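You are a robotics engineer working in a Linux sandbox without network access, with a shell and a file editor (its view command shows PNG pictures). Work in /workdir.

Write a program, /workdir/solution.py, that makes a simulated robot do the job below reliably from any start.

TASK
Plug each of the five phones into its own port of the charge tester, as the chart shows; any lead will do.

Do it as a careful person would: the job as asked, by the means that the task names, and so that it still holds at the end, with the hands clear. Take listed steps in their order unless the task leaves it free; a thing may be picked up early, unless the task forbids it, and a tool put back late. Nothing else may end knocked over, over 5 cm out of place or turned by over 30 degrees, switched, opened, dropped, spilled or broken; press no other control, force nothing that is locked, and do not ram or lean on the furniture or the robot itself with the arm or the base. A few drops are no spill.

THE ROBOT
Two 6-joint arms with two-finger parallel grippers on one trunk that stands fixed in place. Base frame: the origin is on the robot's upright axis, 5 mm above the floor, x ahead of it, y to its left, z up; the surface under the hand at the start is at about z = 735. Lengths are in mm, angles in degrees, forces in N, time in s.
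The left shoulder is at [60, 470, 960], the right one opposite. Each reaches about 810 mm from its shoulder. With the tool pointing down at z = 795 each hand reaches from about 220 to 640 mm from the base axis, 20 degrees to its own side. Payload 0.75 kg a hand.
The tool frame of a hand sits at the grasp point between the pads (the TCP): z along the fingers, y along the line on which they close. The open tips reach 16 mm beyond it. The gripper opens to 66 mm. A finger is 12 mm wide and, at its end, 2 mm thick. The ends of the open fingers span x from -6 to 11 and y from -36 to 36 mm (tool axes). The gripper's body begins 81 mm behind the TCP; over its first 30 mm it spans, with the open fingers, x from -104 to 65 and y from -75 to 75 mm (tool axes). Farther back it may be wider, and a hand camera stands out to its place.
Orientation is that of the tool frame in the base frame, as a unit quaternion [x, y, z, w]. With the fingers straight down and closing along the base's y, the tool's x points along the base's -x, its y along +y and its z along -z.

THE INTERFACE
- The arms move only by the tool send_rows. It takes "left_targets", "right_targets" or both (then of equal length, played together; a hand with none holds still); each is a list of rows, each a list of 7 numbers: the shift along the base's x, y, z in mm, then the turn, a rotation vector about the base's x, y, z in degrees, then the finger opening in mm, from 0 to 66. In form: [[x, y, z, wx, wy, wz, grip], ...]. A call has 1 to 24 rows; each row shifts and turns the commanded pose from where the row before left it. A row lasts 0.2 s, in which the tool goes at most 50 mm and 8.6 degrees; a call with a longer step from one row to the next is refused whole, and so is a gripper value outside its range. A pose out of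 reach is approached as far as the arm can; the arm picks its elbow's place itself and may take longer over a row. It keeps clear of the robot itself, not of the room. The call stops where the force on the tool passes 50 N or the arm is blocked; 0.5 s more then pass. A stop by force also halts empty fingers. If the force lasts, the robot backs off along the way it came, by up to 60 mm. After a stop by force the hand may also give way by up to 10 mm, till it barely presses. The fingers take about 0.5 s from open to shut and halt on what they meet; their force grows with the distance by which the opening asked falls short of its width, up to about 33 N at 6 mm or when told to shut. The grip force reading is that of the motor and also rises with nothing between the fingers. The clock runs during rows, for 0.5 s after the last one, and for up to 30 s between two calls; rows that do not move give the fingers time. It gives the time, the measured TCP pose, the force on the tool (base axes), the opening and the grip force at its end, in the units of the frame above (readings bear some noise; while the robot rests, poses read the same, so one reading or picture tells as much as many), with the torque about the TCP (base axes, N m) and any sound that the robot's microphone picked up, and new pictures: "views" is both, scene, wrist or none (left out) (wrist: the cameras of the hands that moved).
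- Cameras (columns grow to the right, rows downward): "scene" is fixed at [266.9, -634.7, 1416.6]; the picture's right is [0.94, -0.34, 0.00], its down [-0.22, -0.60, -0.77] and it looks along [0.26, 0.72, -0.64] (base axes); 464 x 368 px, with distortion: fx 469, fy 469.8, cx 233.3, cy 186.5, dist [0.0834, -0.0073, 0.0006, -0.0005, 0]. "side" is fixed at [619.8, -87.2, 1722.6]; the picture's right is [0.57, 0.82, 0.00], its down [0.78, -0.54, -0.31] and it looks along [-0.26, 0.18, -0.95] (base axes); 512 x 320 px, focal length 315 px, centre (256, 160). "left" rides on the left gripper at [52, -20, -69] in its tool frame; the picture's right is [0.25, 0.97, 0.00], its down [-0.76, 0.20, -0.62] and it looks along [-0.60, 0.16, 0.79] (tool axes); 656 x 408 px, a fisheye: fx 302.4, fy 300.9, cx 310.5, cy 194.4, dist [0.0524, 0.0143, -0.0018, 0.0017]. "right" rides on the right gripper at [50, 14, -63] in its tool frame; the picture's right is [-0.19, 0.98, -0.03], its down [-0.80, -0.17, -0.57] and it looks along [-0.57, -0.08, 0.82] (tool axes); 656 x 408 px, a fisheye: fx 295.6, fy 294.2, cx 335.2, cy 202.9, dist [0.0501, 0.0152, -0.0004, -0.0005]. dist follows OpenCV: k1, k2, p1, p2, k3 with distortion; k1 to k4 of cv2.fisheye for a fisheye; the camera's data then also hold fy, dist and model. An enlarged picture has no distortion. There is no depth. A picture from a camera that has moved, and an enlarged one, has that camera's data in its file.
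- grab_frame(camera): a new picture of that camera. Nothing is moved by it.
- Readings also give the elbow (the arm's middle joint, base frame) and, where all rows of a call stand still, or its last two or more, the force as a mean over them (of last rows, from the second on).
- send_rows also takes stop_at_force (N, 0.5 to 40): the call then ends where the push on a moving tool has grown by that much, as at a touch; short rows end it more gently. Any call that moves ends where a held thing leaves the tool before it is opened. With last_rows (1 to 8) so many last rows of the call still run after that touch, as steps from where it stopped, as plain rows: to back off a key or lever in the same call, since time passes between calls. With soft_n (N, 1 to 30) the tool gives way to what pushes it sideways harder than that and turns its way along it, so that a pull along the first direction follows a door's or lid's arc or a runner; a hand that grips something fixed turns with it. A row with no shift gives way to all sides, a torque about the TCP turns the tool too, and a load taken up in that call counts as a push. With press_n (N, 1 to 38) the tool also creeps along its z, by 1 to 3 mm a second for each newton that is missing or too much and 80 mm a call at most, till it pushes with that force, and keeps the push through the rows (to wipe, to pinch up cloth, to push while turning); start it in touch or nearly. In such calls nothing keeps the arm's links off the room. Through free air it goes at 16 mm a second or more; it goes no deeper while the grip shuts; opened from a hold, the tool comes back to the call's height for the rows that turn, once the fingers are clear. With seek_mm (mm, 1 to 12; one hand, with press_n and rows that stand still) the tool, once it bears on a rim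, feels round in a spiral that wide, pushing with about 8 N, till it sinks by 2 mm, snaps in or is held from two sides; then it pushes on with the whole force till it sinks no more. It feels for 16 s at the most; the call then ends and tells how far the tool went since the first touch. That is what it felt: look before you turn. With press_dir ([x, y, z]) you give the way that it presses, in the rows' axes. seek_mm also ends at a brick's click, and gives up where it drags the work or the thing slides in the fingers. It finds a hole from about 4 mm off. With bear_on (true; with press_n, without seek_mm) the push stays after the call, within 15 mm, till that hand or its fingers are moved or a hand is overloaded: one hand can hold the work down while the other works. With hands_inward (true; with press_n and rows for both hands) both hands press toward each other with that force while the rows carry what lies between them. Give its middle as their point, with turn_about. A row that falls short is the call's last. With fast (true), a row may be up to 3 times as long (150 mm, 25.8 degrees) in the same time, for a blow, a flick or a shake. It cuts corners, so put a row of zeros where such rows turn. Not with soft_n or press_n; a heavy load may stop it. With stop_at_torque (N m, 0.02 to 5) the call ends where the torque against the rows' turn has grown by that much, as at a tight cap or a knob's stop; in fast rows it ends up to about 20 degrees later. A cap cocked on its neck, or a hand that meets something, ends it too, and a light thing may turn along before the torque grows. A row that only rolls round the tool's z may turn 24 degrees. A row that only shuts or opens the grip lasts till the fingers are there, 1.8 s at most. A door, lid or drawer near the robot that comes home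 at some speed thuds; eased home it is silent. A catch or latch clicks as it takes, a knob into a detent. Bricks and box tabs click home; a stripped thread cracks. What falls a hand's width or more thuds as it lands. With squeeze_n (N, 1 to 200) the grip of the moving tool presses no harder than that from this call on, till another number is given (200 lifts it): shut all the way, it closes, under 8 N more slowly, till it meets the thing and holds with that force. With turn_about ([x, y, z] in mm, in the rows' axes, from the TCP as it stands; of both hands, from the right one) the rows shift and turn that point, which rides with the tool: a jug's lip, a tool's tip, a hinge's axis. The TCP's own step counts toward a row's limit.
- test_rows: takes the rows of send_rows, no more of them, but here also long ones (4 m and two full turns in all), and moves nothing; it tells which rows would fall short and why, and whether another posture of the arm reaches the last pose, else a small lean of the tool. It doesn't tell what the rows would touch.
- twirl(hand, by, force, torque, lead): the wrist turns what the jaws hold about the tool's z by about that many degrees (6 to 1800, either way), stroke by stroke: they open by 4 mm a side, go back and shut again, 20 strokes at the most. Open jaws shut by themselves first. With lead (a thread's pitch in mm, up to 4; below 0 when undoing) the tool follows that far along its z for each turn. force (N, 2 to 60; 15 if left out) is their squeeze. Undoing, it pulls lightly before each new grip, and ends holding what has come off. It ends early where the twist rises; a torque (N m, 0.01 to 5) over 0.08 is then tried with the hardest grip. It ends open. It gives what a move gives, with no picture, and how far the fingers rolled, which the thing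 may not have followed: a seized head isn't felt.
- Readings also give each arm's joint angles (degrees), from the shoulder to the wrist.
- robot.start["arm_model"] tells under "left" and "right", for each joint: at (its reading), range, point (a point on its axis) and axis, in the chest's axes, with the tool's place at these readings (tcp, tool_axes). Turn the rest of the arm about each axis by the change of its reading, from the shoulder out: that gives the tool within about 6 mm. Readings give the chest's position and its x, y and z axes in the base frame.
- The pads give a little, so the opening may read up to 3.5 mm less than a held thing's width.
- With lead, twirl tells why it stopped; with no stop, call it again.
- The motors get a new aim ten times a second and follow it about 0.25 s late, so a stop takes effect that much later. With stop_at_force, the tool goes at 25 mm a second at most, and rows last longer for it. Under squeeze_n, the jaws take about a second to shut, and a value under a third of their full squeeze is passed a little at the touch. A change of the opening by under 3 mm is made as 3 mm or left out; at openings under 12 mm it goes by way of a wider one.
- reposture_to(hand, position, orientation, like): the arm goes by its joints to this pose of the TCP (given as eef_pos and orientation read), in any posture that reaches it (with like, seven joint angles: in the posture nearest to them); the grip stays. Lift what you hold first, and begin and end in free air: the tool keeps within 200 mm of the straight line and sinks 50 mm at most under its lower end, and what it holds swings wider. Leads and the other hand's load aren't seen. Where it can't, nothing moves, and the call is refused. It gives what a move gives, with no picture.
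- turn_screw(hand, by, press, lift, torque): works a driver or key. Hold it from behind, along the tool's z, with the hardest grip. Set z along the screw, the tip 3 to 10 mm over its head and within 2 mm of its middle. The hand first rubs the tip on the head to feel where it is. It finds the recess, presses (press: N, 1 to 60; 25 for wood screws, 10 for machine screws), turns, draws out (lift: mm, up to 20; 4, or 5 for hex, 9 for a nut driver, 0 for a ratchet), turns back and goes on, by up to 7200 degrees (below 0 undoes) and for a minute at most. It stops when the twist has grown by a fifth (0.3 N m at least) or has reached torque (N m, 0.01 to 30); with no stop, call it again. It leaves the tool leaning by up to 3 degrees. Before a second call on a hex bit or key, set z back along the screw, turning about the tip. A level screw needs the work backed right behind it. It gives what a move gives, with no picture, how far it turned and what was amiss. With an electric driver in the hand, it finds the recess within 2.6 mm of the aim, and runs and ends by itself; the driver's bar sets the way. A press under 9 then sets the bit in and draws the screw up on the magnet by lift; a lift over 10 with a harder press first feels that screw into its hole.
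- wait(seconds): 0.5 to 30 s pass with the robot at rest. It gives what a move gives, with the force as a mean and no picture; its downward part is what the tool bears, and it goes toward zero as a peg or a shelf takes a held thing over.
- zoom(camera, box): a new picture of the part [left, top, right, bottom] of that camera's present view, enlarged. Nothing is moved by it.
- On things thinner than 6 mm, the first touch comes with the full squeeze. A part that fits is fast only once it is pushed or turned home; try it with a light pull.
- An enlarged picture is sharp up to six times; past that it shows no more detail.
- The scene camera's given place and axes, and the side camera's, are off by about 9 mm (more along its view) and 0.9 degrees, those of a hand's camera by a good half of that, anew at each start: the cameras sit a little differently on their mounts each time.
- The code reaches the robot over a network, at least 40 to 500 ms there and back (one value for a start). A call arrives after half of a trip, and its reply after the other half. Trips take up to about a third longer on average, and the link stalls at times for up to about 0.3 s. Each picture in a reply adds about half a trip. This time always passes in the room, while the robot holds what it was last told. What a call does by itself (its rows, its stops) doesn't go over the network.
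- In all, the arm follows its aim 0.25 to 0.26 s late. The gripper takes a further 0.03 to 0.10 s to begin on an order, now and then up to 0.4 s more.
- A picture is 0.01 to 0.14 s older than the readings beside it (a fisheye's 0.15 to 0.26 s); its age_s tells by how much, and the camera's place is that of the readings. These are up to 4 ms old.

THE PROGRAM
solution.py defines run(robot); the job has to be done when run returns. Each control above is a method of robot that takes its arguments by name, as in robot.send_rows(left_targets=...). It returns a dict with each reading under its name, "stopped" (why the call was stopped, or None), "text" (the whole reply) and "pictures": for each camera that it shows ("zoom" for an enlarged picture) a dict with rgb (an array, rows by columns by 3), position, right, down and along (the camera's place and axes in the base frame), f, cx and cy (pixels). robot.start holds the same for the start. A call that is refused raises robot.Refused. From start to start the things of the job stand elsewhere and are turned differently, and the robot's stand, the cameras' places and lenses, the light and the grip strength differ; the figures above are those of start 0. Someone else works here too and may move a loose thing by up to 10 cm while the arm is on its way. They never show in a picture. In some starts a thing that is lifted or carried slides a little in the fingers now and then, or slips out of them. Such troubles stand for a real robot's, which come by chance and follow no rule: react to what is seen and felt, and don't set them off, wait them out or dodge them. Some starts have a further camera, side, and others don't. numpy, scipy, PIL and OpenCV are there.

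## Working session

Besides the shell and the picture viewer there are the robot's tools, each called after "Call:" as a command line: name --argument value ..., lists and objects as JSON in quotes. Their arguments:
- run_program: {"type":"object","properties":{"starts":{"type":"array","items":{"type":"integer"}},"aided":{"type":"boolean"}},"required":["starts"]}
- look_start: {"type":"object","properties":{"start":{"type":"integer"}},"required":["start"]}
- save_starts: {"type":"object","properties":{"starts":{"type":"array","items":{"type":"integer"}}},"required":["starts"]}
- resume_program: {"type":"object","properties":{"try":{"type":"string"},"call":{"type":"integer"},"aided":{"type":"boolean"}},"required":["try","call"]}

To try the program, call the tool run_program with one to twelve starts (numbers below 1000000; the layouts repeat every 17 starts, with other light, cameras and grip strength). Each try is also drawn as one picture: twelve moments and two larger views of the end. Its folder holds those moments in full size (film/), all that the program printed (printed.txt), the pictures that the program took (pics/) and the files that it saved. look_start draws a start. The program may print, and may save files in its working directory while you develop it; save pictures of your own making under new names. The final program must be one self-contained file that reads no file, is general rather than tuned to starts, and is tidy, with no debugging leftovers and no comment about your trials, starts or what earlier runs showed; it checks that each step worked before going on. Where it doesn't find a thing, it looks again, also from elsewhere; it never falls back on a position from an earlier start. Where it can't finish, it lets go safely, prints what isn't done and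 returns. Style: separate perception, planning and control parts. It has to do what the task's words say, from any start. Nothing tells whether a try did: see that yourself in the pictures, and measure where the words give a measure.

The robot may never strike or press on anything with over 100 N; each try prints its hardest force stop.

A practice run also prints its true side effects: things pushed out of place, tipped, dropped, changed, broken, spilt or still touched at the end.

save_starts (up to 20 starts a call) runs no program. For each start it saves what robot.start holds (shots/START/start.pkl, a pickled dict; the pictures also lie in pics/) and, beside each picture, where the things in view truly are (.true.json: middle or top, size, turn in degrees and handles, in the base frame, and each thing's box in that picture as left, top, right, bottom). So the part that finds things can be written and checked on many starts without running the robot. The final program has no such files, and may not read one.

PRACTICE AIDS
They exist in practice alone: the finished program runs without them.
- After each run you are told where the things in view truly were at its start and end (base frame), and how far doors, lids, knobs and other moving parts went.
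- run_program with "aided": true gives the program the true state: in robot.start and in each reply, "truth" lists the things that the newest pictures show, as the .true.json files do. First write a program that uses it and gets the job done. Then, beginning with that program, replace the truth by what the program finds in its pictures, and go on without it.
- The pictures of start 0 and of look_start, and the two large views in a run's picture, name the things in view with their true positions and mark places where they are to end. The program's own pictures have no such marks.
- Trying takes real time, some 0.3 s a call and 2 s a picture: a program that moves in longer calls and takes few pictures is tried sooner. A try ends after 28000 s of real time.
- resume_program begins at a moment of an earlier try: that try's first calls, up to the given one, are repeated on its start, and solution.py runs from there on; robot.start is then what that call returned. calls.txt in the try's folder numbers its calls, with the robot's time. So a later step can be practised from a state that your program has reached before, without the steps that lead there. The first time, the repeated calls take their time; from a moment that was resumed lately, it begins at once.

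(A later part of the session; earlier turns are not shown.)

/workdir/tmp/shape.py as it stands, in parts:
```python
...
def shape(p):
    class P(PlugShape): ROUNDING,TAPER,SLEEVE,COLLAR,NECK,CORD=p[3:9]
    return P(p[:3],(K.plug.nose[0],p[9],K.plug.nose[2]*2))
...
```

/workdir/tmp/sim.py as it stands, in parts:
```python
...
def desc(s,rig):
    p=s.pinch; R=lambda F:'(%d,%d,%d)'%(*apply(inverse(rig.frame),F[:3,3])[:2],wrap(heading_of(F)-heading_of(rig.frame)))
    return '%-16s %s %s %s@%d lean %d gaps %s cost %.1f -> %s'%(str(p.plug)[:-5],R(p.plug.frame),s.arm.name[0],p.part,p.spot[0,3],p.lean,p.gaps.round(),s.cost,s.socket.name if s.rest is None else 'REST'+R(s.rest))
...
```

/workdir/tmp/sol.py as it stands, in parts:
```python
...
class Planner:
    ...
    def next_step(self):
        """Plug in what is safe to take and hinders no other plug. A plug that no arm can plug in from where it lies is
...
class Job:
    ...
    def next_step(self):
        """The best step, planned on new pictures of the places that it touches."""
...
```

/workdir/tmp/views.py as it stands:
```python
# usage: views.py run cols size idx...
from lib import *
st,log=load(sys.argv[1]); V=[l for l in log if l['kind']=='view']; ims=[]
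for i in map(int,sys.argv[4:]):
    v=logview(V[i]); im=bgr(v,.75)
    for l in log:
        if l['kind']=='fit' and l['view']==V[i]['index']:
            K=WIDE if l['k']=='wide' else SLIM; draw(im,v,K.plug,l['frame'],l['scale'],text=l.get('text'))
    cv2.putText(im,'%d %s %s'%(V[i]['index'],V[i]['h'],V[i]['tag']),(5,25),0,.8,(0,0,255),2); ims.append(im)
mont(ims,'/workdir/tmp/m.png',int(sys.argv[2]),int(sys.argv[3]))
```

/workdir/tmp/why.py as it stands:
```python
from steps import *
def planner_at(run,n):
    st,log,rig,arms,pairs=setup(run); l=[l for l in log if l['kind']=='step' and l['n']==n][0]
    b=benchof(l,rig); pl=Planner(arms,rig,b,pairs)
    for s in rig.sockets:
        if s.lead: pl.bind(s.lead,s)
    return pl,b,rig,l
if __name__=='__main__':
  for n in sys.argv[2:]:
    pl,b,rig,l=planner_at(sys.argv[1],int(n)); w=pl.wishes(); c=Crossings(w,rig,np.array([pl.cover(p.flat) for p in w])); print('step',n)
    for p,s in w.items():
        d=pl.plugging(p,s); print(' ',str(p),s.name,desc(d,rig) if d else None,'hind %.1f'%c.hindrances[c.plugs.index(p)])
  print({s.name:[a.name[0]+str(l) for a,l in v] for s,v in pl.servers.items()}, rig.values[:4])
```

```bash
cd /workdir && W=110 tmp/brief.sh 028_start152 | head -40; W=110 tmp/brief.sh 028_start156 | head -40; cat tmp/steps.py; diff src_v7/e_plan.py src/e_plan.py
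```

```text
== 028_start152
0 v40 purple-s.53 (-66,-210,-33) r b l28 $0.1>ph3
1 v45 black-s.54 (-143,-5,-40) l b l28 $3.5>ph4
2 v51 purple-w.65 (-35,-107,16) r b l22 $4.7>(-50,-181,-11)
3 v55 green-s.57 (-33,-44,44) r b l28 [14. 16.] $0.7>ph5
4 v61 green-w.63 (-65,-38,5) r b l28 $1.1>p5
5 v66 black-w.59 (-65,12,-57) r b l16 $1.2>p4
6 v71 purple-w.64 (-42,-179,-10) r b l28 $1.9>p3
7 v76 white-w.56 (-57,298,36) l b l22 $5.7>(-78,334,48)
8 v80 white-s.50 (-61,244,32) l b l28 $0.3>ph2
9 v85 white-w.57 (-47,349,21) l b l34 $3.7>p2
10 v90 blue-w.66 (-5,201,14) l cord@-43 l12 $4.1>(-22,182,8)
11 v92 blue-s.57 (-33,82,-30) l b l22 $1.1>ph1
12 v98 blue-w.64 (-9,189,0) l cord@-43 l25 [12. 16.] $40.5>(-46,251,26)
13 v105 blue-w.48 (-11,220,-16) l cord@-43 l12 $9.3>(-57,236,5)
 ! a finger did not get down beside the blue wide plug.
14 v114 blue-w.50 (-49,294,40) l cord@-107 l0 $10.7>(-89,295,40)
   [call 474] ['heard: pop']
 P ph 3 home.
 P ph 4 home.
 P ph 1 home.
 ! fingers closed to 0.0 mm on the blue slim plug.
18 v136 blue-w.66 (-107,318,57) l b l28 $8.3>p1
19 v149 blue-s.36 (-120,112,-133) l cord@-66 l12 $14.0>(-108,177,-148)
 ! fingers closed to 0.0 mm on the blue slim plug.
20 v151 blue-s.53 (-125,109,-120) l cord@-72 l0 $9.7>(-162,134,-133)
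 ! fingers closed to 0.0 mm on the blue slim plug.
21 v154 blue-s.56 (-129,105,-109) l cord@-44 l25 [16.  4.] $17.6>(-166,136,-138)
22 v156 blue-s.53 (-145,119,-129) l body@0 l10 [3. 6.] $28.7>(-176,154,-165)
23 v159 blue-s.35 (-170,112,-134) l cord@-53 l38 [10. 16.] $19.0>(-187,157,-154)
   [call 692] ['heard: pop']
27 v177 white-w.56 (-53,50,-17) l cord@-41 l12 $7.8>(-84,67,-25)
28 v178 white-w.49 (-97,56,-35) l b l28 $4.6>p2
29 v184 blue-s.31 (-150,103,-89) r cord@-60 l38 $19.6>(-177,143,-97)
 ! a finger did not get down beside the blue slim plug.
30 v186 blue-s.39 (-149,99,-84) l cord@-85 l12 $18.4>(-174,160,-84)
31 v200 blue-s.34 (-161,131,129) l body@0 l22 [4. 3.] $31.1>(-120,118,112)
 ! blue slim plug is not where it seemed to be.
32 v215 blue-s.21 (-160,130,126) l b l10 [3. 5.] $30.7>ph1
 ! blue slim plug is not where it seemed to be.
== 028_start156
0 v41 purple-s.58 (5,-210,-35) r cord@-41 l12 $-1.0>(-16,-199,-29)
1 v44 white-s.52 (0,256,52) l cord@-43 l12 $-0.3>(-6,188,28)
2 v46 purple-s.62 (-13,-191,-18) r b l28 $0.2>ph3
3 v51 blue-s.66 (-25,133,-7) l b l28 [9. 9.] $1.0>ph1
4 v56 purple-w.69 (-42,-147,23) r b l22 $3.9>(-49,-169,17)
5 v60 green-s.63 (-141,-126,20) r b l28 $1.0>ph5
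6 v65 green-w.72 (-76,-17,0) r b l28 [14. 16.] $1.3>p5
7 v70 purple-w.72 (-47,-168,16) r b l34 $2.8>p3
8 v75 white-s.52 (4,172,30) l cord@-43 l0 $2.3>(-28,191,41)
9 v77 blue-w.71 (-25,117,-31) l b l28 $2.6>p1
10 v82 black-s.55 (-80,14,-16) l b l28 $1.0>ph4
11 v90 white-w.45 (-4,345,39) l cord@-44 l12 $4.7>(-29,354,47)
12 v92 white-s.46 (-15,180,12) l cord@-43 l25 $0.5>(-39,175,10)
13 v93 white-s.44 (-38,170,9) l b l28 $0.6>ph2
14 v98 white-w.46 (-31,350,35) l b l28 $11.9>p2
15 v119 black-w.28 (-45,59,-73) l cord@-95 l12 $22.1>(-99,47,-73)
16 v128 black-w.48 (-58,63,-40) l cord@-72 l0 [15. 16.] $14.2>(-105,63,-43)
17 v129 black-w.60 (-103,67,-40) l b l40 $3.4>p4 SKEW15
 P ph 4 home.
 ! fingers closed to 0.0 mm on the black slim plug.
21 v152 black-s.45 (-62,140,3) l b l22 $0.1>ph4
 ! a finger did not get down beside the black slim plug.
22 v155 black-s.49 (-63,139,1) l b l34 $2.6>ph4
 ! black slim plug does not go into ph 4.
   [call 734] ['heard: pop']
 P ph 4 home.
 ! fingers closed to 0.0 mm on the black slim plug.
26 v178 black-s.34 (-66,183,42) l b l16 $2.5>ph4
 ! black slim plug does not go into ph 4.
 P ph 4 home.
 ! fingers closed to 0.0 mm on the black slim plug.
27 v192 black-s.44 (-109,270,77) l b l40 $0.7>ph4
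 ! black slim plug does not go into ph 4.
 P ph 4 home.
 ! fingers closed to 0.0 mm on the black slim plug.
28 v206 black-s.54 (-146,234,93) l b l45 $0.7>ph4
 ! black slim plug does not go into ph 4.
 P ph 4 home.
 ! fingers closed to 0.0 mm on the black slim plug.
# steps.py RUN cols k [step numbers] -> bench maps
from sim import *
def benchof(l,rig):
    b=Bench(rig); b.marks=l['marks'].astype(float); b.hanging={rig.sockets[i]:c for i,c in l['hanging'].items()}
    for s,c in zip(rig.sockets,l['leads']): s.lead=c
    b.candidates=[Plug(WIDE if p['k']=='wide' else SLIM,p['colour'],p['frame'],p['scale'],rig.table,p['merit'],None,False,p['cord'],p['marks'].astype(float)) for p in l['plugs']]; return b
if __name__=='__main__':
    st,log,rig,arms,pairs=setup(sys.argv[1]); sel=list(map(int,sys.argv[4:])); k=float(sys.argv[3]); ims=[]
    for l in log:
        if l['kind']=='step' and (not sel or l['n'] in sel):
            im=picture(benchof(l,rig),None,k); P=apply(inverse(rig.frame),np.array(l['arrow'])); px=(np.c_[400-P[:,1],20-P[:,0]]*k).astype(int).tolist()
            cv2.arrowedLine(im,tuple(px[0]),tuple(px[1]),(0,0,255),1); cv2.putText(im,str(l['n']),(3,im.shape[0]-5),0,.6,(0,0,255),2); ims.append(im)
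    tile(ims,int(sys.argv[2]))
8c8
< REPEAT_COST, MOVE_COST, EARLY_MOVE_COST = 2.5, 1.8, 3
---
> REPEAT_COST, MOVE_COST, EARLY_MOVE_COST, OVERHANG_COST = 2.5, 1.8, 3, 4
179c179
<     """Tells how much the cord of each loose plug, once that is plugged in, would hinder each of the others.
---
>     """Tells how much each loose plug, once it is plugged in, would hinder each of the others.
181c181,182
<     A wide plug also hinders the slim one of its own lead, which is lighter and is dragged and rolled over by the cord.
---
>     Its cord will hang over some of them, and pushes the other end of its own lead ahead, perhaps under the rig. A wide
>     plug also hinders the slim one of its own lead, which is lighter and is dragged and rolled over by the cord.
184,186c185,187
<     def __init__(self, wishes, rig):
<         self.plugs, self.others = list(wishes), 1 - np.eye(len(wishes))
<         self.frames = np.array([plug.flat for plug in wishes])
---
>     def __init__(self, wishes, rig, covers):
>         self.plugs, self.rig, self.others = list(wishes), rig, 1 - np.eye(len(wishes))
>         self.frames, self.weights = np.array([plug.flat for plug in wishes]), HINDRANCE_COST + 1.5 * covers
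188c189
<         self.covers = exposure(self.frames, self.courses[:, None], 18) * self.others
---
>         self.present = np.vstack([self.harms(plug, plug.flat[None]) for plug in wishes])
190,192d190
<         ends = collections.Counter(plug.colour for plug in wishes)
<         dragged = np.array([plug.flat @ pose((40 * (ends[plug.colour] > 1), 0, 0)) for plug in wishes])
<         near = exposure(mouths, self.courses[:, None], 10) + exposure(dragged, self.courses[:, None], 25)
194,195c192,193
<         hooks = meet(self.courses, [plug.cord for plug in wishes]) * (0.3 + 2 * meet(self.courses, ways))
<         self.hindrances = (HINDRANCE_COST * self.covers + (near + hooks) * self.others).sum(1)
---
>         hooks = meet(self.courses, [plug.cord for plug in wishes]) * (0.8 + 1.5 * meet(self.courses, ways))
>         self.hindrances = (self.present.T + (exposure(mouths, self.courses[:, None], 10) + hooks) * self.others).sum(1)
199a198,206
>     def harms(self, plug, frames):
>         """For each of some poses of a plug, the harm done to it by plugging in each of the others."""
>         index = self.plugs.index(plug)
>         pushers = np.array([other.colour == plug.colour and other.kind is SLIM for other in self.plugs])
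>         pushed = frames @ pose((35 * (pushers @ self.others[index]), 0, 0))
>         nearness = np.interp(apply(inverse(self.rig.frame), frames[:, :3, 3])[:, 0], (-55, -25), (0, OVERHANG_COST))
>         return (self.weights[index] * exposure(frames[:, None], self.courses, 18) + np.outer(nearness, pushers)
>                 + 2 * exposure(pushed[:, None], self.courses, 25)) * self.others[index]
> 
202,205c209,211
<         index = self.plugs.index(plug)
<         covered = exposure(rests[:, None], self.courses, 18) * self.others[index]
<         costs = prices + self.hindrances + HINDRANCE_COST * (covered - self.covers[:, index])
<         costs += (awkwardness - np.nan_to_num(prices[index], posinf=0)).clip(0)[:, None]
---
>         index, harms = self.plugs.index(plug), self.harms(plug, rests)
>         costs = prices + self.hindrances + harms - self.present[index]
>         costs += (awkwardness - np.nan_to_num(prices[index], posinf=0).clip(max=3)).clip(0)[:, None]
208c214
<         return costs.min(1) + covered.sum(1) + 3 * exposure(self.frames, cords[:, None], 14) @ self.others[index]
---
>         return costs.min(1) + harms.sum(1) / 5 + 3 * exposure(self.frames, cords[:, None], 14) @ self.others[index]
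285c291,292
<         return self.cover(pinch.middle, pinch.lean) * np.interp(ways, (50, 140), (0, 1.25))
---
>         harmless = 20 if pinch.part == "cord" else 50
>         return self.cover(pinch.middle, pinch.lean) * np.interp(ways, (harmless, 3 * harmless), (0, 1.4))
358c365
<                     costs += self.dragging(pinch, rests[:, :3, 3])
---
>                 costs += self.dragging(pinch, rests[:, :3, 3])
376c383,384
<         self.room, crossings = Room(self.rig), Crossings(wishes, self.rig)
---
>         self.room = Room(self.rig)
>         crossings = Crossings(wishes, self.rig, np.array([self.cover(plug.flat) for plug in wishes]))
```

```bash
cd /workdir/tmp && cat > t80.py <<'EOF'
from why import *
run=sys.argv[1]
for n in sys.argv[2:]:
    pl,b,rig,l=planner_at(run,int(n)); t=time.time(); s=pl.next_step(); print(run[-3:],n,str(s.pinch.plug),desc(s,rig),'%.0fs'%(time.time()-t),flush=True)
EOF
(python3 t80.py 028_start152 7 8 9 10 11 12 > o1 2>&1 & python3 t80.py 028_start156 8 9 10 11 12 13 14 15 16 > o2 2>&1; wait); cat o1 o2
```

```text
152 7 white wide plug white wide       (-57,298,36) l body@-3 lean 22 gaps [16. 16.] cost 4.7 -> REST(-78,334,48) 2s
152 8 white slim plug white slim       (-61,244,32) l body@-3 lean 28 gaps [16. 16.] cost 0.3 -> phone 2 0s
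152 9 blue wide plug blue wide        (-8,204,7) l cord@-43 lean 12 gaps [16. 16.] cost 4.4 -> REST(-60,160,-12) 1s
152 10 blue wide plug blue wide        (-5,201,14) l body@-7 lean 34 gaps [16. 16.] cost 5.8 -> REST(-64,166,0) 1s
152 11 blue wide plug blue wide        (-22,183,13) l body@0 lean 10 gaps [16. 16.] cost 4.4 -> REST(-64,166,10) 1s
152 12 blue wide plug blue wide        (-9,189,0) l cord@-119 lean 12 gaps [16. 16.] cost 46.3 -> REST(-6,170,0) 0s
156 8 white slim plug white slim       (4,172,30) l cord@-43 lean 12 gaps [16. 16.] cost 3.3 -> REST(-28,191,41) 2s
156 9 blue wide plug blue wide        (-25,117,-31) l body@-3 lean 28 gaps [16. 16.] cost 4.0 -> port 1 2s
156 10 black slim plug black slim       (-80,14,-16) l body@-3 lean 28 gaps [16. 16.] cost 1.8 -> phone 4 0s
156 11 white wide plug white wide       (-4,345,39) l cord@-44 lean 12 gaps [16. 16.] cost 5.0 -> REST(-53,339,48) 1s
156 12 white slim plug white slim       (-15,180,12) l cord@-43 lean 12 gaps [16. 16.] cost 2.5 -> REST(-39,175,10) 1s
156 13 white wide plug white wide       (-31,349,36) l cord@-44 lean 12 gaps [16. 16.] cost 3.1 -> REST(-56,348,42) 1s
156 14 white wide plug white wide       (-31,350,35) l body@-3 lean 28 gaps [16. 16.] cost 24.9 -> port 2 1s
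156 15 black wide plug black wide       (-45,59,-73) l cord@-95 lean 12 gaps [16. 16.] cost 31.9 -> REST(-99,47,-73) 0s
156 16 black wide plug black wide       (-58,63,-40) l cord@-72 lean 12 gaps [15. 16.] cost 12.4 -> REST(-105,63,-43) 2s
```

```bash
cd /workdir/tmp && python3 why.py 028_start156 6 9 10 11 2>&1 | cut -c1-150 | head -30; python3 steps.py 028_start156 2 0.8 6 9 10 11
```

```text
step 6
  black slim plug phone 4 black slim       (-80,14,-16) l body@-3 lean 28 gaps [16. 16.] cost 0.0 -> phone 4 hind 15.9
  black wide plug port 4 black wide       (-91,58,-7) l body@-3 lean 40 gaps [16. 16.] cost 0.0 -> port 4 hind 18.7
  blue wide plug port 1 blue wide        (-12,109,0) l body@-3 lean 28 gaps [ 8. 16.] cost 0.0 -> port 1 hind 8.2
  green wide plug port 5 green wide       (-76,-17,0) r body@-3 lean 28 gaps [14. 16.] cost 0.0 -> port 5 hind 1.3
  purple wide plug port 3 purple wide      (-47,-168,16) r body@-3 lean 34 gaps [16. 16.] cost 0.0 -> port 3 hind 10.4
  white wide plug port 2 None hind 16.0
  white slim plug phone 2 None hind 9.2
step 9
  black slim plug phone 4 black slim       (-80,14,-16) l body@-3 lean 28 gaps [16. 16.] cost 0.0 -> phone 4 hind 10.6
  black wide plug port 4 black wide       (-91,58,-7) l body@-3 lean 40 gaps [16. 16.] cost 0.0 -> port 4 hind 8.4
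  blue wide plug port 1 blue wide        (-25,117,-31) l body@-3 lean 28 gaps [16. 16.] cost 0.0 -> port 1 hind 4.0
  white slim plug phone 2 white slim       (-27,187,27) l body@-3 lean 28 gaps [16. 16.] cost 0.0 -> phone 2 hind 9.9
  white wide plug port 2 None hind 16.0
step 10
  black wide plug port 4 black wide       (-91,59,-6) l body@-3 lean 40 gaps [16. 16.] cost 0.0 -> port 4 hind 8.3
  black slim plug phone 4 black slim       (-80,14,-16) l body@-3 lean 28 gaps [16. 16.] cost 0.0 -> phone 4 hind 1.8
  white wide plug port 2 None hind 15.3
  white slim plug phone 2 white slim       (-27,187,27) l body@-3 lean 28 gaps [16. 16.] cost 0.0 -> phone 2 hind 9.1
step 11
  black wide plug port 4 None hind 1.5
  white wide plug port 2 white wide       (-4,345,39) l body@-3 lean 45 gaps [16. 16.] cost 1.5 -> port 2 hind 31.7
  white slim plug phone 2 white slim       (-18,182,20) l body@-3 lean 40 gaps [16. 16.] cost 1.5 -> phone 2 hind 7.9
{'port 1': ['l28', 'l22', 'l34', 'l16', 'l40', 'l45', 'l10'], 'port 2': ['l28', 'l22', 'l34', 'l16', 'l40', 'l45', 'l10'], 'port 3': ['l28', 'l22', 'l
```

View /workdir/tmp/m.png

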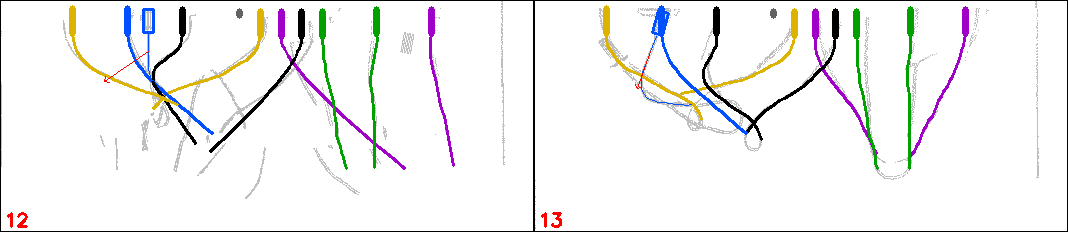

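```bash
cd /workdir/tmp
python3 steps.py 028_start152 2 0.7 12 13 && cp m.png m1.png && python3 views.py 028_start152 3 400 97 103 104 && python3 - <<'EOF'
import cv2,numpy as np
a=cv2.imread('m1.png');b=cv2.imread('m.png'); w=max(a.shape[1],b.shape[1])
f=lambda i:np.pad(i,((0,0),(0,w-i.shape[1]),(0,0)))
cv2.imwrite('m.png',np.vstack([f(a),f(b)]))
EOF
```

```text
(no output)
```

View /workdir/tmp/m.png

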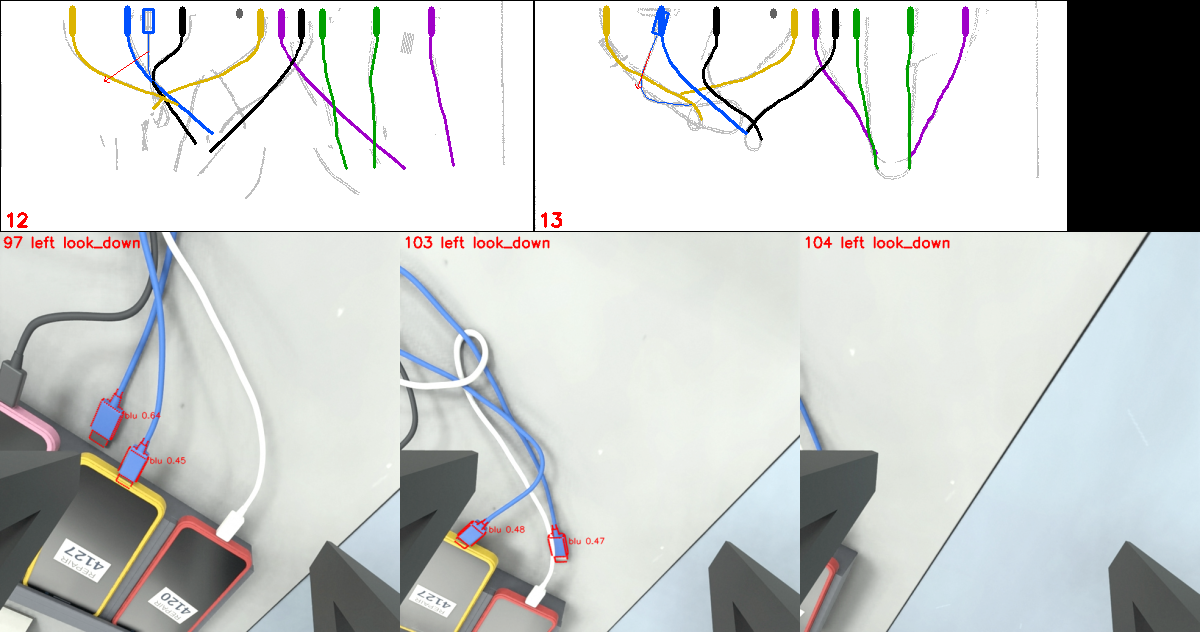

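```bash
cd /workdir && cat src/f_arm.py; cat tmp/sub.py; sed -n 1,200p dev/debug.py | grep -n -E "land|carry_out|Crossings|stray" 
```

```text
# ======================================================================================================================
# Control: one arm with its gripper and camera
# ======================================================================================================================

def camera_pose(picture):
    frame = pose(picture["position"])
    frame[:3, :3] = Rotation.from_matrix(np.array([picture[key] for key in ("right", "down", "along")]).T).as_matrix()
    return frame


class Arm:
    """Moves a tool to true poses, making up for the sag and the friction of the soft joints."""
    STIFFNESS = np.radians([66, 265, 227, 78, 37, 10.4])
    FRICTION = np.array([0.135, 0.2, 0.48, 0.3, 0.26, 0.28])
    FRICTION_BY_LOAD = np.array([0, 0.08, 0, 0, 0, 0])
    SAG_BY_LOAD = np.array([0, 0.145, 0.15, 0.8, 0.3, 0])

    def __init__(self, robot, name):
        self.robot, self.name, self.side = robot, name, 1 if name == "left" else -1
        self.chain = Chain(robot.start["arm_model"][name], np.round(robot.start["chest position"]))
        self.model, self.heard = TrueArm(self.chain), ""
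        self.take_in(robot.start)
        self.command, self.opening, self.parked = self.reading, 66.0, False
        self.learnt = np.zeros((2, 6))
        self.lens = robot.grab_frame(camera=name)["pictures"][name]
        self.given_mount = self.mount = inverse(self.reading) @ camera_pose(self.lens)

    def take_in(self, reply):
        """Note the readings; the pose refines the joint angles, which are rounded coarsely."""
        self.reading = pose(reply[self.name + "_eef_pos"])
        self.reading[:3, :3] = Rotation.from_quat(reply[self.name + "_orientation"]).as_matrix()
        angles = np.array(reply[self.name + "_joint angles"])[Chain.JOINTS]
        self.angles = self.refined(angles, self.reading)
        self.width = reply[self.name + "_gripper_width"]
        self.force = np.linalg.norm(reply[self.name + "_contact_force"])
        self.heard += "".join(line for line in reply["text"].splitlines() if line.startswith("heard"))

    def refined(self, angles, *readings):
        trust = len(readings) / np.repeat([0.12, 0.06], 3) ** 2
        error = np.mean([difference(reading, self.chain.forward(angles)) for reading in readings], 0)
        jacobian = self.chain.jacobian(angles)
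        weighted = jacobian.T * trust
        return angles + np.linalg.solve(weighted @ jacobian + np.eye(6) / 0.03 ** 2, weighted @ error)

    @property
    def tool(self):
        return self.model.tool(self.angles)

    @property
    def aim(self):
        """The joint angles that the motors are told to hold."""
        aim = self.chain.solve(self.command, self.angles)
        return self.angles if aim is None else aim

    def lead(self, angles, direction):
        """How far each motor's aim has to lie ahead of its joint while that moves in a given direction."""
        load = self.chain.weight(angles)
        friction = self.FRICTION + self.FRICTION_BY_LOAD * np.abs(load) + self.learnt[1]
        return direction * friction - self.SAG_BY_LOAD * load + self.learnt[0]

    def give_up(self, reason):
        """The robot has dropped its command and holds the arm where it is."""
        self.command = self.chain.forward(self.angles + self.lead(self.angles, 0))
        raise Stopped(f"the {self.name} arm {reason}")

    def order(self, control, **arguments):
        try:
            reply = control(**arguments)
        except self.robot.Refused as refusal:
            raise Trouble(f"the {self.name} arm refused to move: {refusal}") from refusal
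        self.take_in(reply)
        if reply["stopped"]:
            self.give_up(f"was {reply['stopped']}")

    def send(self, rows):
        self.parked = False
        for first in range(0, len(rows), 24):
            part = [[*map(float, row), float(self.opening)] for row in rows[first:first + 24]]
            self.order(self.robot.send_rows, **{self.name + "_targets": part})
            for row in part:
                place = self.command[:3, 3] + row[:3]
                self.command = pose(turn=row[3:6]) @ self.command
                self.command[:3, 3] = place

    def drive(self, aims, rest=3):
        """Give the motors one aim after another, then let the arm settle."""
        frames = [self.command] + [self.chain.forward(aim) for aim in aims]
        rows = []
        for before, after in zip(frames, frames[1:]):
            row = difference(after, before)
            count = int(max(np.linalg.norm(row[:3]) / 45, np.linalg.norm(row[3:]) / 8)) + 1
            rows += [row / count] * count
        self.send(rows + [np.zeros(6)] * rest)

    def move(self, *targets, step=25.0):
        """Go through true poses along straight lines, by so many mm a row."""
        path = self.model.path(self.angles, targets, step)
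        if path is None:
            raise Trouble(f"the {self.name} arm cannot reach")
        aims, lead, before = [], self.aim - self.angles, self.angles
        travel = np.zeros(6)
        for angles in path:
            change = angles - before
            travel = np.where(change * travel > 0, travel + change, change)
            lead = np.where(np.abs(travel) > 0.03, self.lead(angles, np.sign(travel)), lead)
            aims.append(angles + lead)
            before = angles
        self.drive(aims)
        if np.linalg.norm(difference(self.tool, targets[-1])) > 15:
            self.give_up("did not get where it was sent")
        miss = np.clip(path[-1] - self.angles, -0.3, 0.3) * (np.abs(travel) > 0.3)
        self.learnt += 0.15 * np.array([miss, miss * np.sign(travel)])

    def grip(self, opening):
        self.opening = opening
        self.send([np.zeros(6)] * 3)

    def park(self):
        """Rise, go aside and tell the robot the commanded pose afresh, since rows can only shift it."""
        rest = pose((340, self.side * 380, 1040)) @ DOWN
        self.send([(-5, self.side * 5, 25, 0, 0, 0)] * int(np.ceil((900 - self.tool[2, 3]) / 25)))
        if self.model.path(self.angles, [rest], 35):
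            self.move(rest, step=35)
        self.order(self.robot.reposture_to, hand=self.name, position=rest[:3, 3].tolist(), orientation=[0, 1, 0, 0],
                   like=self.robot.start[self.name + "_joint angles"])
        self.command, self.parked = rest, True

    def look(self, place, half):
        """An enlarged view of the square round a place that spans 2 * half pixels of the fisheye picture."""
        x, y, z = apply(inverse(self.tool @ self.mount), place)
        angle = np.arctan2(np.hypot(x, y), z)
        bent = angle * np.polyval([*self.lens["dist"][::-1], 1], angle ** 2) * unit(np.array([x, y]))
        middle = bent * (self.lens["f"], self.lens["fy"]) + (self.lens["cx"], self.lens["cy"])
        u, v = (int(n) for n in np.clip(middle, half, np.array(self.lens["rgb"].shape[1::-1]) - half))
        picture = self.robot.zoom(camera=self.name, box=[u - half, v - half, u + half, v + half])["pictures"]["zoom"]
        self.angles = self.refined(self.angles, camera_pose(picture) @ inverse(self.given_mount))
        return View(picture, self.tool @ self.mount, self.tool, self.width)


class Glide:
    """Advances a tool along a line. No joint rests or turns back on the way, so its friction stays taken up, and
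    what the tool is off at one halt can be made up for on the way to the next."""
    LEAST_RATE = np.array([0.012, 0.015, 0.025, 0.04, 0.04, 0.04])
    MOST_LAG = 6.6

    def __init__(self, arm, way, spot=CORNER):
        self.arm, self.way, self.spot = arm, np.array(way, float), spot
        self.trim, self.push = np.zeros(6), np.zeros(6)

    def solve(self, target, distance):
        angles = self.arm.model.solve(pose(self.way * distance) @ target, self.arm.angles, room=-1)
        if angles is None:
            raise Trouble(f"the {self.arm.name} arm cannot reach")
        return angles

    def run(self, target, distance, direction, rows, push):
        goal = self.solve(target, distance) + self.extra * min(distance, 0)
        aims = np.linspace(self.goal + self.push, goal + push, rows + 1)[1:]
        self.push = 0
        self.arm.drive(aims + self.arm.lead(goal, direction * self.signs) + self.trim)
        self.goal, self.push = goal, push

    def back_off(self, target, distance, rows=4):
        """Take up a place so far short of a pose."""
        rates = self.solve(target, 0) - self.solve(target, -1)
        self.signs = np.where(rates < 0, -1, 1)
        self.extra = self.signs * np.maximum(self.LEAST_RATE - np.abs(rates), 0)
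        self.goal = self.arm.angles
        self.run(target, -distance, -1, rows, 0)

    def advance(self, target, distance, rows=4, force=0):
        """Go on to so far beyond a pose, and push with a force (N) on what is met there."""
        torque = np.degrees(self.arm.chain.jacobian(self.arm.angles, self.spot)[:3]).T @ self.way * force / 1000
        self.run(target, distance, 1, rows, np.clip(torque / Arm.STIFFNESS, -self.MOST_LAG, self.MOST_LAG))

    def correct(self, share):
        self.trim += share * (self.goal - self.arm.angles)


def sub(f,a,b,n=1):
    f='/workdir/'+f; s=open(f).read(); assert s.count(a)>=1,('missing',a); assert n==0 or s.count(a)==n,('count',s.count(a),a); open(f,'w').write(s.replace(a,b))

def cut(f,a,b,new):
    f='/workdir/'+f; s=open(f).read(); i=s.index(a); j=s.index(b,i) if b else len(s); open(f,'w').write(s[:i]+new+s[j:])
55:@hook(None, 'find_stray_plug')
58:    for v in views: logfit('stray', v, Plug(socket.kind, str(socket.lead), f.frame, scale), f.frame, socket=socket.frame)
59:    print('   stray', views[0].index, 'q %.2f' % f.quality, None if seat is None else difference(seat, np.eye(4))); return seat
60:@hook(Grasp, 'land')
63:    finally: print('   landed %.1f' % (apply(g.arm.tool, CORNER)[2] - g.rig.table), 'miss', (inverse(g.plug.frame)[:3, :3] @ (apply(g.arm.tool, CORNER) - apply(g.pinch.landing, CORNER)))[:2], 'plug z %.1f' % (g.plug.place[2] - g.plug.half[2] - g.rig.table))
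83:@hook(Job, 'carry_out')
```

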